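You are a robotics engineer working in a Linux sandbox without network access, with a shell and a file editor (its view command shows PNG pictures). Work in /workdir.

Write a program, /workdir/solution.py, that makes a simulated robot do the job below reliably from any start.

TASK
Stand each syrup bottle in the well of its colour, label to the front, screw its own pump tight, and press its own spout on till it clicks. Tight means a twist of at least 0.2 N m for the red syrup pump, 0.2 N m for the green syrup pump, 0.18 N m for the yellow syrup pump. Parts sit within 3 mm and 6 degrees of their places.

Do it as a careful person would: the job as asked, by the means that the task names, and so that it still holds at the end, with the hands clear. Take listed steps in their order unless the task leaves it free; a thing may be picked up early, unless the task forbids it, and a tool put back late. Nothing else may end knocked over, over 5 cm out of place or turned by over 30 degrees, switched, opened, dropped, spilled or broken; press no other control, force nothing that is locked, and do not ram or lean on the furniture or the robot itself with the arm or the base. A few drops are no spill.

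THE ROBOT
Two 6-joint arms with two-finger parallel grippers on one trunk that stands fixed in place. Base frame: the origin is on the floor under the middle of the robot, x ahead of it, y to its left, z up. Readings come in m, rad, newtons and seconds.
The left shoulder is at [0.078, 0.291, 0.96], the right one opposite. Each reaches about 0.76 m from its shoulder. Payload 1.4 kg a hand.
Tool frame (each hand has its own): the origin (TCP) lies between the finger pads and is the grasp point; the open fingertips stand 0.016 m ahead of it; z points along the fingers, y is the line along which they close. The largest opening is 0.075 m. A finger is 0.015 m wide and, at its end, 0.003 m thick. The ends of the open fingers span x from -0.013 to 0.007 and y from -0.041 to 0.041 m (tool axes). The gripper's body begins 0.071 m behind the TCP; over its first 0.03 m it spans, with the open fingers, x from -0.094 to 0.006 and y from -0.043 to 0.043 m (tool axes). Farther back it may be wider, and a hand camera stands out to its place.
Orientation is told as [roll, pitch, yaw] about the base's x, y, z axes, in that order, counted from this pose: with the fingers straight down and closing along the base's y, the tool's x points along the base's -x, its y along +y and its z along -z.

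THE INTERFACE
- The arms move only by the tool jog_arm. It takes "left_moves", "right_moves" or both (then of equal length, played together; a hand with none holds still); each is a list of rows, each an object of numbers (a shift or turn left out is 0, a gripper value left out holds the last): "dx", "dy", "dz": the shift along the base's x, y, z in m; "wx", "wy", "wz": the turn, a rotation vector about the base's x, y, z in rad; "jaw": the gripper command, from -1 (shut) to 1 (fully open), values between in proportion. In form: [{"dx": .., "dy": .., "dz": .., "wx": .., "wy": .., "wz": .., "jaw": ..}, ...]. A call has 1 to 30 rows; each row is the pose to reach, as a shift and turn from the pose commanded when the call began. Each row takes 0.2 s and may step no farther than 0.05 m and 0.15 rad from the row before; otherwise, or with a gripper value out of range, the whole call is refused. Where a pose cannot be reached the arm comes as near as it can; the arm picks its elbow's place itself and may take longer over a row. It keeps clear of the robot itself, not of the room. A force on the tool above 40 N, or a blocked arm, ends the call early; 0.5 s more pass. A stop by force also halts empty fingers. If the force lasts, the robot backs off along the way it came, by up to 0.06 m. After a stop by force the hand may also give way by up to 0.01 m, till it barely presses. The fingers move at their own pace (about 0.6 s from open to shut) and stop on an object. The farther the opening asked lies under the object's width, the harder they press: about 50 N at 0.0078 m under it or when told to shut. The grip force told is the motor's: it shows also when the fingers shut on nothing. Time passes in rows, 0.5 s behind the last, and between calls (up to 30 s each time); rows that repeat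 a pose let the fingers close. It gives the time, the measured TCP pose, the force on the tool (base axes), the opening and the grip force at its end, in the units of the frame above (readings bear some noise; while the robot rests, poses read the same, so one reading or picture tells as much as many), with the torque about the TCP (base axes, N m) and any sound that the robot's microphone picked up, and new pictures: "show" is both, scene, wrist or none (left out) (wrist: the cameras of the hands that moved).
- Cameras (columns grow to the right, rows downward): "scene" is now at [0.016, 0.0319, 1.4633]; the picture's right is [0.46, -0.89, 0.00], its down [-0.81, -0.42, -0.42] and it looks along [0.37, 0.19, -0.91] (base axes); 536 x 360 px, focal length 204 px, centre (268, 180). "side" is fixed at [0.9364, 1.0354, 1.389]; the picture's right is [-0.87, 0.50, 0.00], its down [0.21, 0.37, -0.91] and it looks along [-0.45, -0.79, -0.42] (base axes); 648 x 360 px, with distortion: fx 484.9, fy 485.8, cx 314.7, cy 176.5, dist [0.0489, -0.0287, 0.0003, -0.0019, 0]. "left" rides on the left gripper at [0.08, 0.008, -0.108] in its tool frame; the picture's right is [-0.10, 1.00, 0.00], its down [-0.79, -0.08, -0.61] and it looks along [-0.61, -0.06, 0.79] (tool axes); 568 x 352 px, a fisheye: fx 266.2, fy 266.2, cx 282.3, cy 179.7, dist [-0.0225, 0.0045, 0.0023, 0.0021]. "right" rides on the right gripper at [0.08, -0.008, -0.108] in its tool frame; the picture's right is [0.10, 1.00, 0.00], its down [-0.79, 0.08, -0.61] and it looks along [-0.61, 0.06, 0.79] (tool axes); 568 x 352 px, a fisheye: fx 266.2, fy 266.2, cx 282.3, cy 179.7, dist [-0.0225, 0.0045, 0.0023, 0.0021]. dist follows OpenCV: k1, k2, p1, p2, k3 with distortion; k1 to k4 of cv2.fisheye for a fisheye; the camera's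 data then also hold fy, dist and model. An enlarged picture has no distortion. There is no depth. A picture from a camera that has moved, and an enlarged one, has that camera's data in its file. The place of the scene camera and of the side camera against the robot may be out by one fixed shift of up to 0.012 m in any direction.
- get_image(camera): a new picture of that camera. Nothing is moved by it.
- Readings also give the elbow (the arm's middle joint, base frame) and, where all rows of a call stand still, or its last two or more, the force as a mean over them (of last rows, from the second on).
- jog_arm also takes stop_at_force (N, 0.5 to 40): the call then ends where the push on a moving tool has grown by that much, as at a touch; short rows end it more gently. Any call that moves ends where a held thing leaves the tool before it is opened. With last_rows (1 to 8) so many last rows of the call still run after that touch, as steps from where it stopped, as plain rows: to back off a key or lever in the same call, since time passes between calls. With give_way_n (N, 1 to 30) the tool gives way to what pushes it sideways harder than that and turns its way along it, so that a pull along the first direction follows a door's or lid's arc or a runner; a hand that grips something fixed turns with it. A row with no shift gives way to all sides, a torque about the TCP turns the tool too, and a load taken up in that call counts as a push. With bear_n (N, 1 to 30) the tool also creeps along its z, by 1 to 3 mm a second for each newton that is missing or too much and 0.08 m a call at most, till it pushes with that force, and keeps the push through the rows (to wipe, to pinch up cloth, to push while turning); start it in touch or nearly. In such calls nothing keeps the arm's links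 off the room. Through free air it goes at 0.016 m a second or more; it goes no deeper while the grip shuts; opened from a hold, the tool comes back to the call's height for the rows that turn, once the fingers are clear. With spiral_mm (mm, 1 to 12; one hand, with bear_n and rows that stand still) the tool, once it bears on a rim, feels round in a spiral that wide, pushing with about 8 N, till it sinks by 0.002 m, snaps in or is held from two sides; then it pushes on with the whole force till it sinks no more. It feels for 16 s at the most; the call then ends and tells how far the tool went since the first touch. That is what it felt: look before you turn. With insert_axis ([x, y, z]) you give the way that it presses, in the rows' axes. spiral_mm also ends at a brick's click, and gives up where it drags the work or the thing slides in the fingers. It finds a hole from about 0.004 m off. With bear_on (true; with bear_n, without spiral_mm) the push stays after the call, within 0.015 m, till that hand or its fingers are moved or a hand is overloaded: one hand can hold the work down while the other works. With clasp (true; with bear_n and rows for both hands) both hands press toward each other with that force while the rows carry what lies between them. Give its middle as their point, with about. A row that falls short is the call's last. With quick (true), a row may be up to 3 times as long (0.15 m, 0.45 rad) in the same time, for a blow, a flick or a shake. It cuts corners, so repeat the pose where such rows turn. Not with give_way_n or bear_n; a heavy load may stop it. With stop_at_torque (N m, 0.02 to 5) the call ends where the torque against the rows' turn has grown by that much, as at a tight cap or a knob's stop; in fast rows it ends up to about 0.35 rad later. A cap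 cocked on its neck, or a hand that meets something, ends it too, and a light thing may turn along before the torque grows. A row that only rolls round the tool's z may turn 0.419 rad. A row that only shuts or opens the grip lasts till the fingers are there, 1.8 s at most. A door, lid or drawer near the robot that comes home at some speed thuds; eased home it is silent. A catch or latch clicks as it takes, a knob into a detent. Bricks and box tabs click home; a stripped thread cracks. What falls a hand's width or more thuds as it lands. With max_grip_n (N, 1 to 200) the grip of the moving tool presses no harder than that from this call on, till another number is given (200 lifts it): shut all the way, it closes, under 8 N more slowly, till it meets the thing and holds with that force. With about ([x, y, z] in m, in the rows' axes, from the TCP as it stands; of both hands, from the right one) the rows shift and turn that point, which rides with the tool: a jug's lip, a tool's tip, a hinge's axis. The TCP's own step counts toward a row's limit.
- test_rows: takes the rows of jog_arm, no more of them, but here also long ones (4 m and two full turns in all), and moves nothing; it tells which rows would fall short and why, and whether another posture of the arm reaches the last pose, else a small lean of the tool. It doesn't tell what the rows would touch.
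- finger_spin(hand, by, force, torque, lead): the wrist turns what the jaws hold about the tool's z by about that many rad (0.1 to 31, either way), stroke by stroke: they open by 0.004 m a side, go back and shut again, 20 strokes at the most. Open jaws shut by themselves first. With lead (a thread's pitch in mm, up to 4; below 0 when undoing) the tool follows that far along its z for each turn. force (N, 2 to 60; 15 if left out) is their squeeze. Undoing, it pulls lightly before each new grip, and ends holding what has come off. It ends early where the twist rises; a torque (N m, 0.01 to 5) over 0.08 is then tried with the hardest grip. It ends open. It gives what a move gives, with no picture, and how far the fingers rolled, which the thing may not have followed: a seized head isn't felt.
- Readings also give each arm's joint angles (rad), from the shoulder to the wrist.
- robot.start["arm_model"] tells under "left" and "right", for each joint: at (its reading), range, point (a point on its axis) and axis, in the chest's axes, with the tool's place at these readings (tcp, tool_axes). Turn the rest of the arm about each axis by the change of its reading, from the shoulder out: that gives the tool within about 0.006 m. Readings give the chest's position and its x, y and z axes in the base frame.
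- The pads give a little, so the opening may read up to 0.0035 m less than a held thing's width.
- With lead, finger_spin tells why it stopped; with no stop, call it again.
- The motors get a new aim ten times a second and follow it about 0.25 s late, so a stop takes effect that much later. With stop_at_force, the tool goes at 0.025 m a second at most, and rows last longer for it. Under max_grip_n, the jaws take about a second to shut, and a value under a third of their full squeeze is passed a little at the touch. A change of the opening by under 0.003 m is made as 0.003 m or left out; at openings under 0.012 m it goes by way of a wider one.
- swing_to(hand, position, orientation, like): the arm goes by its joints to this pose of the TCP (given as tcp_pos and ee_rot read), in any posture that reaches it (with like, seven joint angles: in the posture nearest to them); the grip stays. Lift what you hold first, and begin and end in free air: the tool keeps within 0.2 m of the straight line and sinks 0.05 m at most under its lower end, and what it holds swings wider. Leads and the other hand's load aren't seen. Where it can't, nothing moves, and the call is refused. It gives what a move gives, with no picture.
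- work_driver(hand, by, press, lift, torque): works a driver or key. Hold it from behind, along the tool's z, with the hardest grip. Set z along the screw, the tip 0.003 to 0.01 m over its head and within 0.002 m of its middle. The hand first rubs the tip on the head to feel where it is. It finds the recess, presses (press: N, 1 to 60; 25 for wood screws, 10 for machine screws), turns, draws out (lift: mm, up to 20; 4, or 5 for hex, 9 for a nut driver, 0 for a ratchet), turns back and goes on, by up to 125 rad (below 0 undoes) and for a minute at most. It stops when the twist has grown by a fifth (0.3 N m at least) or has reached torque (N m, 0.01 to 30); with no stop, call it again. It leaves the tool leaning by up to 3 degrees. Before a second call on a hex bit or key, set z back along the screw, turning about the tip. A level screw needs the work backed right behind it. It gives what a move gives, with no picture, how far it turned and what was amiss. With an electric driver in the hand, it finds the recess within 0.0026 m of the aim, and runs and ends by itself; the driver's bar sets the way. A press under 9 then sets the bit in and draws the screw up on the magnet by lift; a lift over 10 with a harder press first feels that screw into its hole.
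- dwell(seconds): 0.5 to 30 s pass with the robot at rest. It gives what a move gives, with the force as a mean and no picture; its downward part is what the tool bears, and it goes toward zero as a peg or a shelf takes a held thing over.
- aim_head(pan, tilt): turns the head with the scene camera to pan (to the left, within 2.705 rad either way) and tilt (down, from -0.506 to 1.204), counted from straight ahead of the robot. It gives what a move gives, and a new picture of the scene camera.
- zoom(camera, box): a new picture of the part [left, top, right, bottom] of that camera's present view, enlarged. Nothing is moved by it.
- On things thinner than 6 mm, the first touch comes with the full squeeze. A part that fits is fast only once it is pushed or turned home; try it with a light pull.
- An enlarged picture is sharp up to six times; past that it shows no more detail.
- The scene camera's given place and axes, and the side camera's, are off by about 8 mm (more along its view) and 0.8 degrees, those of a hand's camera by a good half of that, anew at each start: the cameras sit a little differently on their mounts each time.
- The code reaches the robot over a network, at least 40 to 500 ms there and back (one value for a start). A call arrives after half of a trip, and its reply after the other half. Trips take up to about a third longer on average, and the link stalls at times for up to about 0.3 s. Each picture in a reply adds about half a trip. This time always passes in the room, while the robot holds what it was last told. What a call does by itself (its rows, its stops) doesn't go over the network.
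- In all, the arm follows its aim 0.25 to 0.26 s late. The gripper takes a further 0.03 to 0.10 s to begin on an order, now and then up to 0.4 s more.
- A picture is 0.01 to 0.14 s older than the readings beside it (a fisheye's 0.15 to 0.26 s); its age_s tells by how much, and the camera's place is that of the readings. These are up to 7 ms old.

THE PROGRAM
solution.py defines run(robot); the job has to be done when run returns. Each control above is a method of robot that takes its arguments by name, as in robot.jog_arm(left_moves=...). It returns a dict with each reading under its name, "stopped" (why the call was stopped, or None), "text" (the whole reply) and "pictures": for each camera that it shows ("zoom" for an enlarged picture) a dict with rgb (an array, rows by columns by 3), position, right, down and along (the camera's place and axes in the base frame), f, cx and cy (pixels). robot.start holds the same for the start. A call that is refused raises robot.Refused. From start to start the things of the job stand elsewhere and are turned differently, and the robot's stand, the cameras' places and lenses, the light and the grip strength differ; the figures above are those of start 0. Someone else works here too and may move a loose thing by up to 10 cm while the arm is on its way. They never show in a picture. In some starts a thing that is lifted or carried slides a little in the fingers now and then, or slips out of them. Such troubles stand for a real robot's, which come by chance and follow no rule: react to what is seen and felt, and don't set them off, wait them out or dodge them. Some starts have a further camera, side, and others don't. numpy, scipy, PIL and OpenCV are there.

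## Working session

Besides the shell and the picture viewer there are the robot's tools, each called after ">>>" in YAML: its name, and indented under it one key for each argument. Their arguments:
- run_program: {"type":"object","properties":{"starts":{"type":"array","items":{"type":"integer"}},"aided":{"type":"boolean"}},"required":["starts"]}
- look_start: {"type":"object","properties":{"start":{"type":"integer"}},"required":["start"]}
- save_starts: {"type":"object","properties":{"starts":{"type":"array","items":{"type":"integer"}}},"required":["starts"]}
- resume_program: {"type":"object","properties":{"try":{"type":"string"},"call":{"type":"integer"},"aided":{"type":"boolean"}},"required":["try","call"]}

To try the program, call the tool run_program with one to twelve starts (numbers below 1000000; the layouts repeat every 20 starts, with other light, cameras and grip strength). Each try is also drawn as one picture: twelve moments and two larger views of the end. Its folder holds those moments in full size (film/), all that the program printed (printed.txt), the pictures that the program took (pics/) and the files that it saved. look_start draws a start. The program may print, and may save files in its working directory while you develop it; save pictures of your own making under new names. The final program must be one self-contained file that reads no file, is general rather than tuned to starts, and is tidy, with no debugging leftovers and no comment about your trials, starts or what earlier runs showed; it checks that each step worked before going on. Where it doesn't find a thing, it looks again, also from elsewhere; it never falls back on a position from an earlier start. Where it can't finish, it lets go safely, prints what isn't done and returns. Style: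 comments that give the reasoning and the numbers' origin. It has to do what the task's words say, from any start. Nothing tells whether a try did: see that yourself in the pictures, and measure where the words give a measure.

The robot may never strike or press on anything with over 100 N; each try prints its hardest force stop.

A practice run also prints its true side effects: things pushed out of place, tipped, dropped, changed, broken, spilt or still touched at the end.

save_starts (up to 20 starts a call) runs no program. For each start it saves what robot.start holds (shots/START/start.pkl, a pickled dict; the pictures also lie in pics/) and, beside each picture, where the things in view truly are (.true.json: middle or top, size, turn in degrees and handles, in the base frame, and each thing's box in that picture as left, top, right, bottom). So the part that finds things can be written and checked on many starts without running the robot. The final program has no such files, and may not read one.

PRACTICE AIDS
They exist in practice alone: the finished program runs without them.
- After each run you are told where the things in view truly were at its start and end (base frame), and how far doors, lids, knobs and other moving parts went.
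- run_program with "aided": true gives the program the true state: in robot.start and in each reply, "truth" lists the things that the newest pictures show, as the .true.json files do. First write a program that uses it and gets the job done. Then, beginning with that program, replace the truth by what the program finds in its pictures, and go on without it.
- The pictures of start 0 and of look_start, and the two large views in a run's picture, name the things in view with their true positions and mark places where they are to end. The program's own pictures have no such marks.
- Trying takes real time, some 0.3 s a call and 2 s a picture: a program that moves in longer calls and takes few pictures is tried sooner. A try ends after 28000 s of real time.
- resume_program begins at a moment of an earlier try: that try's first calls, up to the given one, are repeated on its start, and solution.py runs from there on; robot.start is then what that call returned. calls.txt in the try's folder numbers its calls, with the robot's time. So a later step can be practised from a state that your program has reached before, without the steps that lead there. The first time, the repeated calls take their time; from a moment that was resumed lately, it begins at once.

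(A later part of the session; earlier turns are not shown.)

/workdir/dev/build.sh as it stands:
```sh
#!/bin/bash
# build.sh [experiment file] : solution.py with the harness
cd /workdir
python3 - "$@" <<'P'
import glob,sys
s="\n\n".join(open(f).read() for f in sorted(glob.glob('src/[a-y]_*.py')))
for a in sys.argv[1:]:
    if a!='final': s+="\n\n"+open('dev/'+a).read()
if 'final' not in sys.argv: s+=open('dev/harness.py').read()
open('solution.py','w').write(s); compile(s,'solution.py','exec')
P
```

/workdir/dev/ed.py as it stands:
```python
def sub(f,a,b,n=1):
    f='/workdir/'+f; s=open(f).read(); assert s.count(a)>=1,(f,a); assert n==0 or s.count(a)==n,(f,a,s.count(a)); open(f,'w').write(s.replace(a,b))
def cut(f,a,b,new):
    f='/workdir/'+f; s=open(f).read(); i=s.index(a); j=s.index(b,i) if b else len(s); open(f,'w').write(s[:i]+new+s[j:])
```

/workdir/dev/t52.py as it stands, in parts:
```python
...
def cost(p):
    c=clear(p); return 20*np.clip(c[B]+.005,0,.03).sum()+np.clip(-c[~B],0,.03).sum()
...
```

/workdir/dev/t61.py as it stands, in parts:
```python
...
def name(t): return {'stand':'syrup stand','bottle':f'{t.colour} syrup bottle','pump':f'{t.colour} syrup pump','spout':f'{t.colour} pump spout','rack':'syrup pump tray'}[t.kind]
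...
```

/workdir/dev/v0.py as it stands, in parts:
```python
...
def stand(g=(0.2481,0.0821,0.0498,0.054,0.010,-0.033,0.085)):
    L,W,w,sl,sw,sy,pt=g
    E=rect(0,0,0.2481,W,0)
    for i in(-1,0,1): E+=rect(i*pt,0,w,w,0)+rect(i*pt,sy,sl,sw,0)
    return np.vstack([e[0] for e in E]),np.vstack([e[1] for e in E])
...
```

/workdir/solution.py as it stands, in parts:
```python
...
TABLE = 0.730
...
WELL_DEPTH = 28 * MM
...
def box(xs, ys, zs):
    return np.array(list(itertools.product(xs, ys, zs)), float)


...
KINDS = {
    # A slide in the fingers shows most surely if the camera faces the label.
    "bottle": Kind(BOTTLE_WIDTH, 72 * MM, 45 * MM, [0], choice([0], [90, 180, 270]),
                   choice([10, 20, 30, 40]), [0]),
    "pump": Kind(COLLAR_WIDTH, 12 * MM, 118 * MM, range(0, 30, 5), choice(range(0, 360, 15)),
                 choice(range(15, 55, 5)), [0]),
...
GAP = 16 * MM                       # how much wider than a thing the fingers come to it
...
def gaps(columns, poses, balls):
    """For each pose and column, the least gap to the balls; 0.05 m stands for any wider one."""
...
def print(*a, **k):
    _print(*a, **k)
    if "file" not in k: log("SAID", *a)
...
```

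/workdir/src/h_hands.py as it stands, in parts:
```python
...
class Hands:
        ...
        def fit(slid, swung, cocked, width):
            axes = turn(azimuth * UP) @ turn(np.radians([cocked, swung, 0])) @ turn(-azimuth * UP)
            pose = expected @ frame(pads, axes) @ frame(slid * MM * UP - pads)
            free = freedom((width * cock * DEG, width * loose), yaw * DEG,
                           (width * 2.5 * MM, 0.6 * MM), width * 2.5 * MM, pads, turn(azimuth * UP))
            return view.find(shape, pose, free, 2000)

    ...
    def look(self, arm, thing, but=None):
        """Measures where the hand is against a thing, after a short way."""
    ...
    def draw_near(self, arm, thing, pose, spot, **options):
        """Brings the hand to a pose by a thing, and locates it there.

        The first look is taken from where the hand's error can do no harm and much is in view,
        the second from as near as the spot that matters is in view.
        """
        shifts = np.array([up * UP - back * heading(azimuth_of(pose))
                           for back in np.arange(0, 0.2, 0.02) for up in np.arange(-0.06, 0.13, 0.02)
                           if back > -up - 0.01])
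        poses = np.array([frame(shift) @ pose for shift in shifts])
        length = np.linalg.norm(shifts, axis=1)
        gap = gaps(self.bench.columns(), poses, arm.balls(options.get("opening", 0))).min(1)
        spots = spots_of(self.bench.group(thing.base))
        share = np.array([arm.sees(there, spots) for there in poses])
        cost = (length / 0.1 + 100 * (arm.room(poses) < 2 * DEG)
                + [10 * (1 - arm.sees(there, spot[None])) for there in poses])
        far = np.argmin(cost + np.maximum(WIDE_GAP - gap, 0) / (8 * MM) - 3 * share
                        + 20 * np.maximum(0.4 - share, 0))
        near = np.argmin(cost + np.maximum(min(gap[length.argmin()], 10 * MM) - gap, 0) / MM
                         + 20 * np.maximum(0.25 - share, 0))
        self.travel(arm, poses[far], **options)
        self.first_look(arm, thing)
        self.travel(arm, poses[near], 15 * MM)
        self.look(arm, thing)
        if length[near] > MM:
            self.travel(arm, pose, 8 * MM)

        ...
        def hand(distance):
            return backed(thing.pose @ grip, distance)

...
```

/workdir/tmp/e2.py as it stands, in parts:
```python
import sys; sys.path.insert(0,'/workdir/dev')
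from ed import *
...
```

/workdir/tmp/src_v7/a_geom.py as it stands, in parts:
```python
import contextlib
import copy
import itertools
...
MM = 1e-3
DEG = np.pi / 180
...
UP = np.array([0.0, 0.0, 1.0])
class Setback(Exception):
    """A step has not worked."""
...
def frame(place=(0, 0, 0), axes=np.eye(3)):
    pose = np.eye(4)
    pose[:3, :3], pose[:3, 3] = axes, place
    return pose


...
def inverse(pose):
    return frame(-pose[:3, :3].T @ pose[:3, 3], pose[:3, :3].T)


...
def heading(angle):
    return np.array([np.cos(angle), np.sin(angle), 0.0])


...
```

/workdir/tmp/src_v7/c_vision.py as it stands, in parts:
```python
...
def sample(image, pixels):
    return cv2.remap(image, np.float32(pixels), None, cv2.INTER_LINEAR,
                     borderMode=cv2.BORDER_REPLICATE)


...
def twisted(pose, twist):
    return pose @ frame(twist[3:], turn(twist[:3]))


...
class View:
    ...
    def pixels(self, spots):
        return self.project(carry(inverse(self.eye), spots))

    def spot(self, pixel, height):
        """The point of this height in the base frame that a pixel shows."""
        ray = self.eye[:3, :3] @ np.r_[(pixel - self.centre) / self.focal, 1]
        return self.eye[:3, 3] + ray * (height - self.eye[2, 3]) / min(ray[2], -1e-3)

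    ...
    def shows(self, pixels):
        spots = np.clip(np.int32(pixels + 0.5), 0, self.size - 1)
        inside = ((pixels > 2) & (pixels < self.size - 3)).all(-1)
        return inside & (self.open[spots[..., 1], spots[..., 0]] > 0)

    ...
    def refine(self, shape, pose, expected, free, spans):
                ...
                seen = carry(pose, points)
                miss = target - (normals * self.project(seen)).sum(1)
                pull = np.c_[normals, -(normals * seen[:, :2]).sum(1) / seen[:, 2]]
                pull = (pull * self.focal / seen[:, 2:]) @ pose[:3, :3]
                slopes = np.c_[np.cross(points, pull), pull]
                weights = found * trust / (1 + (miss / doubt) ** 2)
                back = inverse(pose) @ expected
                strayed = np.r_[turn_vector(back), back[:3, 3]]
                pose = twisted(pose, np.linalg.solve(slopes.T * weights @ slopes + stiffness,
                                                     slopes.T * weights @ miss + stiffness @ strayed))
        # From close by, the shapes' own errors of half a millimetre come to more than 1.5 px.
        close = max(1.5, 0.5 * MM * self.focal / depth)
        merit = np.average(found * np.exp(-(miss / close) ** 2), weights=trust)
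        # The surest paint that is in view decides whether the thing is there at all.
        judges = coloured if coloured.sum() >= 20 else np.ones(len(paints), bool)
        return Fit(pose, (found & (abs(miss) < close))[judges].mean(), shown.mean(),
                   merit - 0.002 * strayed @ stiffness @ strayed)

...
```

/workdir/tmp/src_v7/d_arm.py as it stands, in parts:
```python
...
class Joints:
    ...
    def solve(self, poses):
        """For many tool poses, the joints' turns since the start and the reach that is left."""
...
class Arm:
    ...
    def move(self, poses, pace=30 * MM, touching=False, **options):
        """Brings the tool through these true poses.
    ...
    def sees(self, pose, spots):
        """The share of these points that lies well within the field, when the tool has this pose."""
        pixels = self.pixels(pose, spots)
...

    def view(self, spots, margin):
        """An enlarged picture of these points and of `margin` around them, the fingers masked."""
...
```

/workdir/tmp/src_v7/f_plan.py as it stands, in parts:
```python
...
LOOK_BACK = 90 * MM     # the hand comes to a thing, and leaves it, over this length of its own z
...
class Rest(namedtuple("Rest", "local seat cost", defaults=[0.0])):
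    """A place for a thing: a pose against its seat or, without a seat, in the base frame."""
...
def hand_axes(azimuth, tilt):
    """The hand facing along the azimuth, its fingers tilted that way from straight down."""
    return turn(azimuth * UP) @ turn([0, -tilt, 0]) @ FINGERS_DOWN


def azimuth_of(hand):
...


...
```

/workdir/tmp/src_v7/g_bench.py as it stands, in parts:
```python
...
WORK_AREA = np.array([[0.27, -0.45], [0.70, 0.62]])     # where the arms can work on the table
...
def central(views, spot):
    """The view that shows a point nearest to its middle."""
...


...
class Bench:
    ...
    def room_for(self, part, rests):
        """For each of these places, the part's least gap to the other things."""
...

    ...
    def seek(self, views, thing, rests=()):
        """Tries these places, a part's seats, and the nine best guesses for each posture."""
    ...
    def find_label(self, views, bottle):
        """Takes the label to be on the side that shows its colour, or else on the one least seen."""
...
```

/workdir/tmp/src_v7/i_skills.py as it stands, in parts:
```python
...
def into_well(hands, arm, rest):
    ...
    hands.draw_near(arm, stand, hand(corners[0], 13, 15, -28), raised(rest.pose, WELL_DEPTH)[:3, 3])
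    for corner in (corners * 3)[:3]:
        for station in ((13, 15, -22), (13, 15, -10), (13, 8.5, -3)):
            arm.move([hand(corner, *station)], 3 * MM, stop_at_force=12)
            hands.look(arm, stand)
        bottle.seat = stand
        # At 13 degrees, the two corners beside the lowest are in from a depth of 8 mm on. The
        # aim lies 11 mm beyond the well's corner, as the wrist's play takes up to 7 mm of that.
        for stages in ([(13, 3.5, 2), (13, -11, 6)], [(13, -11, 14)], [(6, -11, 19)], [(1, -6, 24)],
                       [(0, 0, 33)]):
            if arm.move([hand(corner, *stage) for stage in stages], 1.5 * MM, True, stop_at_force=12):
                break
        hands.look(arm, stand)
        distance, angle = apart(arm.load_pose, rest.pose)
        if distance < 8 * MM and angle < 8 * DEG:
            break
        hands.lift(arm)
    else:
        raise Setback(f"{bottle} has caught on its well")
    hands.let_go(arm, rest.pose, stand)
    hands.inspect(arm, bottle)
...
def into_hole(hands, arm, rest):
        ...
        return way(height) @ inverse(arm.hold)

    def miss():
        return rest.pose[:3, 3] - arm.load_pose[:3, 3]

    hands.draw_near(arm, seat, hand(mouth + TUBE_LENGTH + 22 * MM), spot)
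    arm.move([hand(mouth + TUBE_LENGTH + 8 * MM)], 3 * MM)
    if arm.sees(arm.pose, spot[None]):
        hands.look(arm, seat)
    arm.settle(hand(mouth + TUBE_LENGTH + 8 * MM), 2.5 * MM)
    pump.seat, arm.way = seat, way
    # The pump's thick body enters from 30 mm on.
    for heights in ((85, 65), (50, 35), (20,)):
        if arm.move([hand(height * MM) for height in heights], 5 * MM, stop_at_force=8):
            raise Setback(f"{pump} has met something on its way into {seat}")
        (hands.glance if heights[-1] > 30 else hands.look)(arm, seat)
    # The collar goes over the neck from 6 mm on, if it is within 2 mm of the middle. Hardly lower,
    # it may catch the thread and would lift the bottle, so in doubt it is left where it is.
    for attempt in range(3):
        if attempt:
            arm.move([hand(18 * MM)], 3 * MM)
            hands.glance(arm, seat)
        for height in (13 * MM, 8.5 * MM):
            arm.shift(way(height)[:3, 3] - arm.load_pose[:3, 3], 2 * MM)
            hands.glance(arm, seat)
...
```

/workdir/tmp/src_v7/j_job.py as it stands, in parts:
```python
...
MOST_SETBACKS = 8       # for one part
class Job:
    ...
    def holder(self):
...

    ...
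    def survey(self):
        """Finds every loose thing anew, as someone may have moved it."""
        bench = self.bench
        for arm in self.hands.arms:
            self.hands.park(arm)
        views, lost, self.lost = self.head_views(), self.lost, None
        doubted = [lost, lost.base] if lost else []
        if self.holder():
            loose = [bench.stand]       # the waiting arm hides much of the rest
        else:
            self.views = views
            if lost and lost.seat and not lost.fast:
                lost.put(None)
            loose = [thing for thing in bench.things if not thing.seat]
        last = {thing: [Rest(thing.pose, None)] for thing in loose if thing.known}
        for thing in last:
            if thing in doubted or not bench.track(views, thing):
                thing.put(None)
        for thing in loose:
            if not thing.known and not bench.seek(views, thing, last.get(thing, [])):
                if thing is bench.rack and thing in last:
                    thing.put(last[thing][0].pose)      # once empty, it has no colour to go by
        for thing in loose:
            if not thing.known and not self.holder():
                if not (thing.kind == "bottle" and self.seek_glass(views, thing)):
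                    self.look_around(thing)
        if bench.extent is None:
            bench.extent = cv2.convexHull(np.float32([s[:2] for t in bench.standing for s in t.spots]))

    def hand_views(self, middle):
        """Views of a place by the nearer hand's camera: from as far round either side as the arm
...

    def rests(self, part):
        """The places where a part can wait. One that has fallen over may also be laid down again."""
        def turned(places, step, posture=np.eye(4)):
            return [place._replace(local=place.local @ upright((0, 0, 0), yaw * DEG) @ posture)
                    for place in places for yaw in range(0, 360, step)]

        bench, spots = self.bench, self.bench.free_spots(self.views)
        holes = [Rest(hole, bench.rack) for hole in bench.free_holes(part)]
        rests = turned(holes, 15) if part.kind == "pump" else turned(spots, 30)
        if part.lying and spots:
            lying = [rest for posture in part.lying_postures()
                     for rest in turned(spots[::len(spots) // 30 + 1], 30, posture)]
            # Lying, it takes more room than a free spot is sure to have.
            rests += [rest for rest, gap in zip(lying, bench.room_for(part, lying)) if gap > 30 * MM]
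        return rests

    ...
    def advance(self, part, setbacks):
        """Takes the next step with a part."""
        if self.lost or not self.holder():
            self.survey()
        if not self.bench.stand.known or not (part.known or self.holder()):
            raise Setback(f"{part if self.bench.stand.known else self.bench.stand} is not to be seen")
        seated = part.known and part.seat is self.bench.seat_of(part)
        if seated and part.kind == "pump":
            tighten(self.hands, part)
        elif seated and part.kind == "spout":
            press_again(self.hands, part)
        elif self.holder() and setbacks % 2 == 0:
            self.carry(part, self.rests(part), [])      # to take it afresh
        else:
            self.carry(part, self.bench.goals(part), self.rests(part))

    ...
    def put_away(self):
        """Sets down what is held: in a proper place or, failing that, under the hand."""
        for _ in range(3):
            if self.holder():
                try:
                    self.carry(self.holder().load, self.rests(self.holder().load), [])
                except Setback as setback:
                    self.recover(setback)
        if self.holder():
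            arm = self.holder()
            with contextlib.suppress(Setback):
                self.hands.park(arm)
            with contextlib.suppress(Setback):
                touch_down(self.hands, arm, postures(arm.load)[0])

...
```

```bash
cd /workdir; awk 'length>100 {print FILENAME":"FNR": "$0}' src/*.py; python3 -m pyflakes --version 2>/dev/null; python3 -m pycodestyle --version 2>/dev/null
```

```text
src/c_vision.py:164:         """The best pose within about 2.5 sigma: random poses, then ever finer ones near the best."""
src/c_vision.py:244:                                                      slopes.T * weights @ miss + stiffness @ strayed))
src/d_arm.py:60:         """For many tool poses, how far the joints stay from their limits; below 0 if out of reach."""
src/d_arm.py:193:         """Moves without a turn, which leaves the wrist's play where it is: the surest small move."""
src/d_arm.py:225:         """The share of these points that lies well within the field, when the tool has this pose."""
src/f_plan.py:166:             options += [(cost[k:k + steps + 1].max() + 32 / steps, arm, tilt, *azimuths[[k, k + steps]])
src/g_bench.py:86:         """Puts a thing where it fits best, near one of these places; tells whether it fits there."""
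src/g_bench.py:141:         return gaps(columns, pose[None], core).min() > 0 >= gaps(columns, frame()[None], under).min()
src/g_bench.py:158:         """Takes the label to be on the side that shows its colour, or else on the one least seen."""
src/g_bench.py:163:             return facing * np.mean(view.shows(pixels) * (sample(view.maps[bottle.colour], pixels) - 0.2))
src/g_bench.py:205:                 if radius > 40 * MM and cv2.pointPolygonTest(self.extent, spot[:2].tolist(), False) > 0:
src/g_bench.py:206:                     rests.append(Rest(frame(spot), None, 3 * np.exp((40 * MM - radius) / (10 * MM))))
src/h_hands.py:47:         """Draws the load clear of its seat, with a look every 45 mm so as not to drag that along."""
src/h_hands.py:184:                 # A part that is home can't have left; it may be hidden by the load or its neighbours.
src/h_hands.py:208:                            for back in np.arange(0, 0.2, 0.02) for up in np.arange(-0.06, 0.13, 0.02)
src/h_hands.py:233:         self.draw_near(arm, thing, hand(LOOK_BACK), thing.middle, opening=KINDS[thing.kind].width + GAP)
src/i_skills.py:47:         """The lowest corner lies `inset` mm inside the well's corner and `depth` mm under its rim."""
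src/i_skills.py:50:         return (rest.pose @ frame(foot - corner * inset * MM + (WELL_DEPTH - depth * MM) * UP, leaning)
src/i_skills.py:72:             if arm.move([hand(corner, *stage) for stage in stages], 1.5 * MM, True, stop_at_force=12):
src/i_skills.py:260:         print(f"{spout} has clicked, but seems {distance / MM:.0f} mm and {angle / DEG:.0f} degrees off")
src/j_job.py:21:             corners = self.wide.pixels(box(WORK_AREA[:, 0], (y - 0.16, y + 0.16), (TABLE, TABLE + 0.14)))
src/j_job.py:53:             bench.extent = cv2.convexHull(np.float32([s[:2] for t in bench.standing for s in t.spots]))
src/j_job.py:62:             poses = np.array([frame(middle + 0.22 * UP - back * heading(azimuth), hand_axes(azimuth, 15 * DEG))
src/j_job.py:66:                 guides = [other for other in bench.standing if not other.seat and other.kind != "spout"
src/j_job.py:81:                 bench.find_label([central(views, bottle.middle), *self.hand_views(bottle.pose[:3, 3])],
src/j_job.py:89:         kin = [other.middle for other in self.bench.standing if other.kind == thing.kind and not other.seat]
src/j_job.py:91:         middles.sort(key=lambda middle: min([np.linalg.norm(middle - spot) for spot in kin], default=0))
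src/j_job.py:92:         return any(self.bench.seek([view], thing) for middle in middles for view in self.hand_views(middle))
src/j_job.py:95:         """The places where a part can wait. One that has fallen over may also be laid down again."""
src/j_job.py:107:             rests += [rest for rest, gap in zip(lying, bench.room_for(part, lying)) if gap > 30 * MM]
src/j_job.py:136:             raise Setback(f"{part if self.bench.stand.known else self.bench.stand} is not to be seen")
src/j_job.py:182:             waiting = [part for part in setbacks if not part.fast and setbacks[part] < MOST_SETBACKS]
```

```bash
cd /workdir; cat > tmp/e3.py <<'E'
import sys; sys.path.insert(0,'/workdir/dev')
from ed import *
sub('src/a_geom.py','import contextlib\n','''"""Stands three syrup bottles in their wells, screws their pumps tight and clicks their spouts on.

Every thing has a shape model, whose outline is fitted to enlarged pictures. The head's camera
finds the things. The arms are soft and their readings are out by more than the parts' play, so
near its goal a hand measures with its own camera both where it is against that goal and how its
load lies in the fingers, and closes in by small steps. Where one grip can't take a part all the
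way, the part is set down and taken anew. A step that fails raises a Setback: the hand gets clear,
the things are found again, and the step is planned afresh.
"""

import contextlib
''')
c='src/c_vision.py'
sub(c,'The best pose within about 2.5 sigma: random poses, then ever finer ones near the best.','The best pose within about 2.5 sigma: random ones, then finer ones near the best.')
sub(c,'''                pose = twisted(pose, np.linalg.solve(slopes.T * weights @ slopes + stiffness,
                                                     slopes.T * weights @ miss + stiffness @ strayed))
''','''                twist = np.linalg.solve(slopes.T * weights @ slopes + stiffness,
                                        slopes.T * weights @ miss + stiffness @ strayed)
                pose = twisted(pose, twist)
''')
d='src/d_arm.py'
sub(d,'For many tool poses, how far the joints stay from their limits; below 0 if out of reach.','For many tool poses, the joints\' distance from their limits; below 0 if out of reach.')
sub(d,"Moves without a turn, which leaves the wrist's play where it is: the surest small move.","The surest small move: without a turn, the wrist's play stays where it is.")
sub(d,'The share of these points that lies well within the field, when the tool has this pose.','The share of these points that lies well within the field, from this tool pose.')
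sub('src/f_plan.py','''            options += [(cost[k:k + steps + 1].max() + 32 / steps, arm, tilt, *azimuths[[k, k + steps]])
                        for k in range(len(cost) - steps)]
''','''            options += [(cost[k:k + steps + 1].max() + 32 / steps, arm, tilt,
                         azimuths[k], azimuths[k + steps]) for k in range(len(cost) - steps)]
''')
g='src/g_bench.py'
sub(g,'Puts a thing where it fits best, near one of these places; tells whether it fits there.','Puts a thing where it fits best near one of these places; tells whether it does fit.')
sub(g,'''        return gaps(columns, pose[None], core).min() > 0 >= gaps(columns, frame()[None], under).min()
''','''        return (gaps(columns, pose[None], core).min() > 0
                and gaps(columns, frame()[None], under).min() <= 0)
''')
sub(g,'Takes the label to be on the side that shows its colour, or else on the one least seen.','Takes the label to be on the side that shows its colour, or on the one least seen.')
sub(g,'''            return facing * np.mean(view.shows(pixels) * (sample(view.maps[bottle.colour], pixels) - 0.2))
''','''            colour = sample(view.maps[bottle.colour], pixels)
            return facing * np.mean(view.shows(pixels) * (colour - 0.2))
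''')
sub(g,'''                if radius > 40 * MM and cv2.pointPolygonTest(self.extent, spot[:2].tolist(), False) > 0:
                    rests.append(Rest(frame(spot), None, 3 * np.exp((40 * MM - radius) / (10 * MM))))
''','''                spare = radius - 40 * MM
                if spare > 0 and cv2.pointPolygonTest(self.extent, spot[:2].tolist(), False) > 0:
                    rests.append(Rest(frame(spot), None, 3 * np.exp(-spare / (10 * MM))))
''')
h='src/h_hands.py'
sub(h,'Draws the load clear of its seat, with a look every 45 mm so as not to drag that along.','Draws the load out of its seat, with a look every 45 mm so as not to drag that along.')
sub(h,"# A part that is home can't have left; it may be hidden by the load or its neighbours.","# A part that is home can't have left; the load or a neighbour may hide it.")
sub(h,'''        shifts = np.array([up * UP - back * heading(azimuth_of(pose))
                           for back in np.arange(0, 0.2, 0.02) for up in np.arange(-0.06, 0.13, 0.02)
                           if back > -up - 0.01])
''','''        shifts = np.array([up * UP - back * heading(azimuth_of(pose))
                           for back in np.arange(0, 0.2, 0.02)
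                           for up in np.arange(-0.06, 0.13, 0.02) if back > -up - 0.01])
''')
sub(h,'''        self.draw_near(arm, thing, hand(LOOK_BACK), thing.middle, opening=KINDS[thing.kind].width + GAP)
''','''        opening = KINDS[thing.kind].width + GAP
        self.draw_near(arm, thing, hand(LOOK_BACK), thing.middle, opening=opening)
''')
i='src/i_skills.py'
sub(i,'''The lowest corner lies `inset` mm inside the well's corner and `depth` mm under its rim.''','''The lowest corner lies `inset` mm inside the well's and `depth` mm under its rim.''')
sub(i,'''        return (rest.pose @ frame(foot - corner * inset * MM + (WELL_DEPTH - depth * MM) * UP, leaning)
                @ frame(-foot) @ inverse(arm.hold))
''','''        spot = foot - corner * inset * MM + (WELL_DEPTH - depth * MM) * UP
        return rest.pose @ frame(spot, leaning) @ frame(-foot) @ inverse(arm.hold)
''')
sub(i,'''        for stages in ([(13, 3.5, 2), (13, -11, 6)], [(13, -11, 14)], [(6, -11, 19)], [(1, -6, 24)],
                       [(0, 0, 33)]):
            if arm.move([hand(corner, *stage) for stage in stages], 1.5 * MM, True, stop_at_force=12):
''','''        for stages in ([(13, 3.5, 2), (13, -11, 6)], [(13, -11, 14)], [(6, -11, 19)],
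                       [(1, -6, 24)], [(0, 0, 33)]):
            poses = [hand(corner, *stage) for stage in stages]
            if arm.move(poses, 1.5 * MM, touching=True, stop_at_force=12):
''')
sub(i,'''        print(f"{spout} has clicked, but seems {distance / MM:.0f} mm and {angle / DEG:.0f} degrees off")
''','''        print(f"{spout} has clicked, but seems {distance / MM:.0f} mm and "
              f"{angle / DEG:.0f} degrees off")
''')
sub(i,'''    for heights in ((85, 65), (50, 35), (20,)):
''','''    for heights, look in (((85, 65), hands.glance), ((50, 35), hands.glance), ((20,), hands.look)):
''')
sub(i,'''        (hands.glance if heights[-1] > 30 else hands.look)(arm, seat)
''','''        look(arm, seat)
''')
j='src/j_job.py'
sub(j,'''            corners = self.wide.pixels(box(WORK_AREA[:, 0], (y - 0.16, y + 0.16), (TABLE, TABLE + 0.14)))
''','''            third = box(WORK_AREA[:, 0], (y - 0.16, y + 0.16), (TABLE, TABLE + 0.14))
            corners = self.wide.pixels(third)
''')
sub(j,'''            bench.extent = cv2.convexHull(np.float32([s[:2] for t in bench.standing for s in t.spots]))
''','''            spots = [spot[:2] for thing in bench.standing for spot in thing.spots]
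            bench.extent = cv2.convexHull(np.float32(spots))
''')
sub(j,'''            poses = np.array([frame(middle + 0.22 * UP - back * heading(azimuth), hand_axes(azimuth, 15 * DEG))
''','''            poses = np.array([frame(middle + 0.22 * UP - back * heading(azimuth),
                                    hand_axes(azimuth, 15 * DEG))
''')
sub(j,'''                guides = [other for other in bench.standing if not other.seat and other.kind != "spout"
                          and arm.sees(pose, other.spots) > 0.7]
''','''                guides = [other for other in bench.standing if not other.seat
                          and other.kind != "spout" and arm.sees(pose, other.spots) > 0.7]
''')
sub(j,'''                bench.find_label([central(views, bottle.middle), *self.hand_views(bottle.pose[:3, 3])],
                                 bottle)
''','''                close = list(self.hand_views(bottle.pose[:3, 3]))
                bench.find_label([central(views, bottle.middle), *close], bottle)
''')
cut(j,'        kin = [other.middle','    def rests(','''        bench = self.bench
        kin = [other.middle for other in bench.standing
               if other.kind == thing.kind and not other.seat]
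        middles = sorted((np.array([0.47, y, TABLE]) for y in (0.35, 0.1, -0.15)),
                         key=lambda spot: min([np.linalg.norm(spot - k) for k in kin], default=0))
        return any(bench.seek([view], thing) for spot in middles for view in self.hand_views(spot))

''')
sub(j,'The places where a part can wait. One that has fallen over may also be laid down again.','The places where a part can wait. One that has fallen may also be laid down again.')
sub(j,'''            rests += [rest for rest, gap in zip(lying, bench.room_for(part, lying)) if gap > 30 * MM]
''','''            rests += itertools.compress(lying, bench.room_for(part, lying) > 30 * MM)
''')
sub(j,'''        if not self.bench.stand.known or not (part.known or self.holder()):
            raise Setback(f"{part if self.bench.stand.known else self.bench.stand} is not to be seen")
''','''        for thing in [self.bench.stand] if self.holder() else [self.bench.stand, part]:
            if not thing.known:
                raise Setback(f"{thing} is not to be seen")
''')
sub(j,'''            waiting = [part for part in setbacks if not part.fast and setbacks[part] < MOST_SETBACKS]
''','''            waiting = [part for part, count in setbacks.items()
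                       if not part.fast and count < MOST_SETBACKS]
''')
sub(j,'''            except Setback as setback:
                setbacks[part] += 1
''','''            except (Setback, self.robot.Refused) as setback:
                setbacks[part] += 1
''')
E
python3 tmp/e3.py; awk 'length>100 {print FILENAME":"FNR": "$0}' src/*.py; dev/build.sh final; wc -l solution.py; python3 - <<'E'
import ast,re,collections
s=open('/workdir/solution.py').read(); t=ast.parse(s)
names=collections.Counter(re.findall(r'[A-Za-z_]\w*',s))
for n in ast.walk(t):
    if isinstance(n,(ast.FunctionDef,ast.ClassDef)) and names[n.name]<2 and not n.name.startswith('__'): print('unused',n.name)
    if isinstance(n,ast.Name) and isinstance(n.ctx,ast.Store) and names[n.id]<2: print('unused var',n.id,n.lineno)
    if isinstance(n,ast.Attribute) and isinstance(n.ctx,ast.Store) and names[n.attr]<2: print('unused attr',n.attr)
E
cd dev; timeout 500 python3 t10.py 2>&1 | tail -5 | cut -c1-250
```

```text
2159 solution.py
unused var STEM_TIP 152
15 y:L20 g:L30L30 r:L10 | y:R40[0,10](l30,80) g:R35[0,0](l25,80) r:R35[0,0](r25,80) | y:R30L30 g:R30 r:R30 | 6.5s
16 r:L30 g:L20 y:L30 | r:R45[0,10](l30,80) g:R40[0,0](l30,80) y:R30[0,0](r25,80) | r:L40 g:L40 y:R40 | 6.1s
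17 y:L20 g:L30L30 r:L10 | y:R45[0,5](l25,80) g:R40[0,0](l25,80) r:R35[0,0](r25,80) | y:R30L30 g:R40 r:R30 | 6.0s
18 r:L40 g:L20L30 y:L20 | r:R40[0,5](l40,80) g:R35[0,5](l30,80) y:R40[0,0](l25,80) | r:R20R40 g:R20L30 y:R30L30 | 16.3s
19 r:L30 g:L20 y:L30 | r:later g:R35[0,10](l35,80) y:R35[0,0](l30,80) r:R35[0,0]L50[5,0](l40,80) | r:L40 g:L41 y:R30L30 | 11.7s
```

```bash
cd /workdir; sed -i '/^STEM_TIP/d' src/b_shapes.py; dev/seg.sh 045_start131 752 786 x | grep -v "check_" | cut -c1-200; cat runs/049_start131/printed.txt | cut -c1-250 | head -20
```

```text
 fit645 #752 look the green spout f972 score 0.74 shown 1.00 m 0.79 d [ 1.13 -0.62 -0.81] [-0.07 -0.01 0.29]
 #753 t1852 l n8 to [ 2.51 -22.41 -42.84] [0.49 0.07 0.63] {'stop_at_force': 12} at [ 430.6 -114.5 766.9] w44.5 F [-2.7, 1.3, -0.2] T [-0.01, 0.02, 0.01]
 fit646 #754 look the green spout f738 score 0.62 shown 0.99 m 0.72 d [0.97 0.16 0.41] [ 0.06 -0.16 -0.11]
 #755 t1856 l n5 to [ 1.22 -1.1 -0.74] [0. 0. 0.] at [ 432.9 -117. 766.2] w44.5 F [-2.0, 1.5, 0.6] T [-0.03, 0.01, 0.01]
 #756 t1858 l n5 to [-1.12 1.37 -0.02] [0. 0. 0.] at [ 431.3 -115.4 764.1] w44.5 F [0.1, -0.8, 0.4] T [0.01, 0.03, -0.04]
 #757 t1860 l n5 to [0. 0.25 1.45] [0. 0. 0.] at [ 431.5 -115.6 764.3] w44.5 F [1.4, -1.1, -0.8] T [0.01, 0.0, -0.02]
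 #758 t1861 l n5 to [-0.14 0.39 1.31] [0. 0. 0.] at [ 431.9 -114.9 764.8] w44.5 F [1.6, -2.2, -0.9] T [-0.02, 0.02, -0.01]
 #759 t1864 l n3 to [0. 0. 0.] [0. 0. 0.] {'max_grip_n': 45} at [ 431.7 -113.9 764.5] w26.6 F [-0.4, 0.4, 0.8] T [0.01, -0.01, 0.0]
 #760 t1866 l n6 to [ 0.8 -0.42 20.94] [-0.27 -0.12 0.14] at [ 432.8 -115.3 783.5] w26.6 F [-0.2, -0.3, -1.0] T [-0.03, 0.01, -0.01]
STEP set_down #761 the green spout to None [520. 375. 734.] left az -50 tilt 30
 #762 t1882 l n30 to [ 51.64 514.76 53.02] [-1.32 0.23 31.07] at [483.9 399.8 843. ] w26.6 F [-0.2, 0.1, -0.1] T [0.0, 0.02, -0.05]
 #763 t1884 l n1 to [0. 0. 0.] [0. 0. 0.] at [484.3 399.4 842.6] w26.6 F [0.5, -0.1, 0.3] T [0.01, 0.0, -0.02]
 #765 t1888 l n11 to [ 14.18 -16.46 -54.06] [-0.06 0.35 -0.22] at [498.7 383.6 789.2] w26.6 F [0.3, 0.3, 0.3] T [-0.06, 0.0, 0.01]
 #766 t1894 l n30 to [ 0. 0. -43.93] [0. 0. 0.] {'stop_at_force': 6} at [498.9 383. 758.4] w26.6 F [-1.1, 0.5, 5.1] T [0.04, 0.04, 0.01] stopped in row 25 (left hand): the force on the tool changed by
 #767 t1896 l n20 to [ 0. 0. -24.84] [0. 0. 0.] {'stop_at_force': 6} at [499.3 382.8 758.2] w26.6 F [-1.6, 0.9, 5.1] T [0.02, 0.01, -0.01] stopped in row 6 (left hand): the force on the tool changed b
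 #768 t1898 l n3 to [0. 0. 0.] [0. 0. 0.] at [499.4 382.6 758.4] w44.5 F [-0.3, -0.9, -0.2] T [-0.01, -0.04, 0.02]
 #769 t1900 l n10 to [-29.95 35.22 77.29] [ 0.1 0.07 -0.02] at [468.3 420.4 831.4] w44.5 F [0.1, -0.6, -0.6] T [0.02, 0.0, 0.0]
 #770 t1905 l n18 to [-268.05 86.74 170.52] [-1.96 18.63 88.92] at [ 203. 504.7 1003. ] w44.5 F [1.6, -0.2, 0.2] T [0.03, 0.01, -0.01]
STEP take #773 the green spout [515.9 365.87 734. ] left az 91 tilt 20
 #774 t1914 l n18 to [ 295.32 -167.35 -152.58] [ 3.18 -0.88 51.31] at [495. 337.2 855.6] w44.5 F [-0.2, 0.4, 0.5] T [-0.05, 0.01, 0.0]
 fit653 #775 first_look the green spout f824 score 1.00 shown 1.00 m 0.87 d [-16.05 11.69 -1.18] [ 0.9 3.93 -0.72]
 #776 t1917 l n7 to [11.12 9.33 -8.32] [ 3.76 -0.9 -0.59] at [506.9 346.5 845.3] w44.5 F [-1.8, 0.6, -0.9] T [-0.04, 0.02, -0.01]
 fit654 #777 look the green spout f1290 score 0.87 shown 1.00 m 0.86 d [0.71 0.42 1.56] [-0.1 0.08 0.07]
 #778 t1920 l n6 to [ 0.41 14.62 -40.3 ] [ 0.13 0.06 -0.2 ] at [508.7 360.8 806.9] w44.5 F [0.3, -0.4, 0.1] T [-0.02, 0.02, 0.02] {'heard': 'thud'}
 fit655 #779 look the green spout f1134 score 0.00 shown 1.00 m 0.00 d [-0. 0. -0.] [0. 0. 0.]
SAID the green spout is not where it was
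 #780 t1922 l n3 to [0. 0. 0.] [0. 0. 0.] at [508.5 360.9 806.7] w44.5 F [0.5, -0.3, -0.6] T [-0.03, -0.03, -0.01]
 #781 t1926 l n10 to [ 0.64 -30.74 84.89] [-0.02 -0.02 0.2 ] at [509.2 330.4 885.7] w44.5 F [0.0, -0.2, -1.1] T [0.0, -0.02, -0.03]
 #782 t1930 l n15 to [-297.82 182.98 110.89] [ -3.02 4.86 -51.49] at [211.3 516.6 997. ] w44.5 F [-0.1, 0.6, -0.2] T [0.02, 0.0, 0.01]
 #786 t1940 r n21 to [208.64 419.21 -48.02] [ 1.58 -0.31 -19.28] at [422.2 -58.8 958.4] w49.0 F [-1.1, -1.5, -0.2] T [0.05, 0.02, 0.01]
['stopped', 'text', 'time_s', 'chest position', 'chest axes', 'head pan, tilt', '4.85 times; it has an f, cx and cy of its own', 'truth', 'pictures', 'arm_model'] 4.85 times; it has an f, cx and cy of its own
down 1919.5 [0.5066, 0.3482, 0.8415] [-0.7, 0.8, -0.2]  [('green pump spout', [0.503, 0.391, 0.745], 0)]
down 1920.9 [0.5074, 0.3496, 0.8372] [-0.1, -0.4, 0.1]  [('green pump spout', [0.503, 0.391, 0.745], 0)]
down 1922.2 [0.508, 0.3508, 0.8317] [-0.2, 0.5, 0.0]  [('green pump spout', [0.503, 0.391, 0.745], 0)]
down 1923.5 [0.5071, 0.3526, 0.826] [0.2, -0.6, 0.6]  [('green pump spout', [0.503, 0.391, 0.745], 0)]
down 1924.9 [0.5078, 0.3545, 0.8208] [0.6, -0.8, 0.9]  [('green pump spout', [0.421, 0.372, 0.744], 90)]
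down 1926.2 [0.5076, 0.3568, 0.8167] [-0.2, 0.2, -0.3]  [('green pump spout', [0.421, 0.372, 0.744], 90)]
down 1927.7 [0.5069, 0.3588, 0.8111] [-0.1, -1.2, 0.6]  [('green pump spout', [0.421, 0.372, 0.744], 90)]
down 1929.1 [0.5076, 0.3603, 0.8065] [-0.8, 0.5, 0.0]  [('green pump spout', [0.421, 0.372, 0.744], 90)]
```

```bash
cd /workdir && dev/build.sh final && wc -l solution.py && python3 -m py_compile solution.py && echo ok && md5sum solution.py && ls
```

```text
2158 solution.py
ok
668f7c7c072a2bd60e7459ee36e07302  solution.py
__pycache__
dev
pics
runs
shots
solution.py
src
start0
tmp
```

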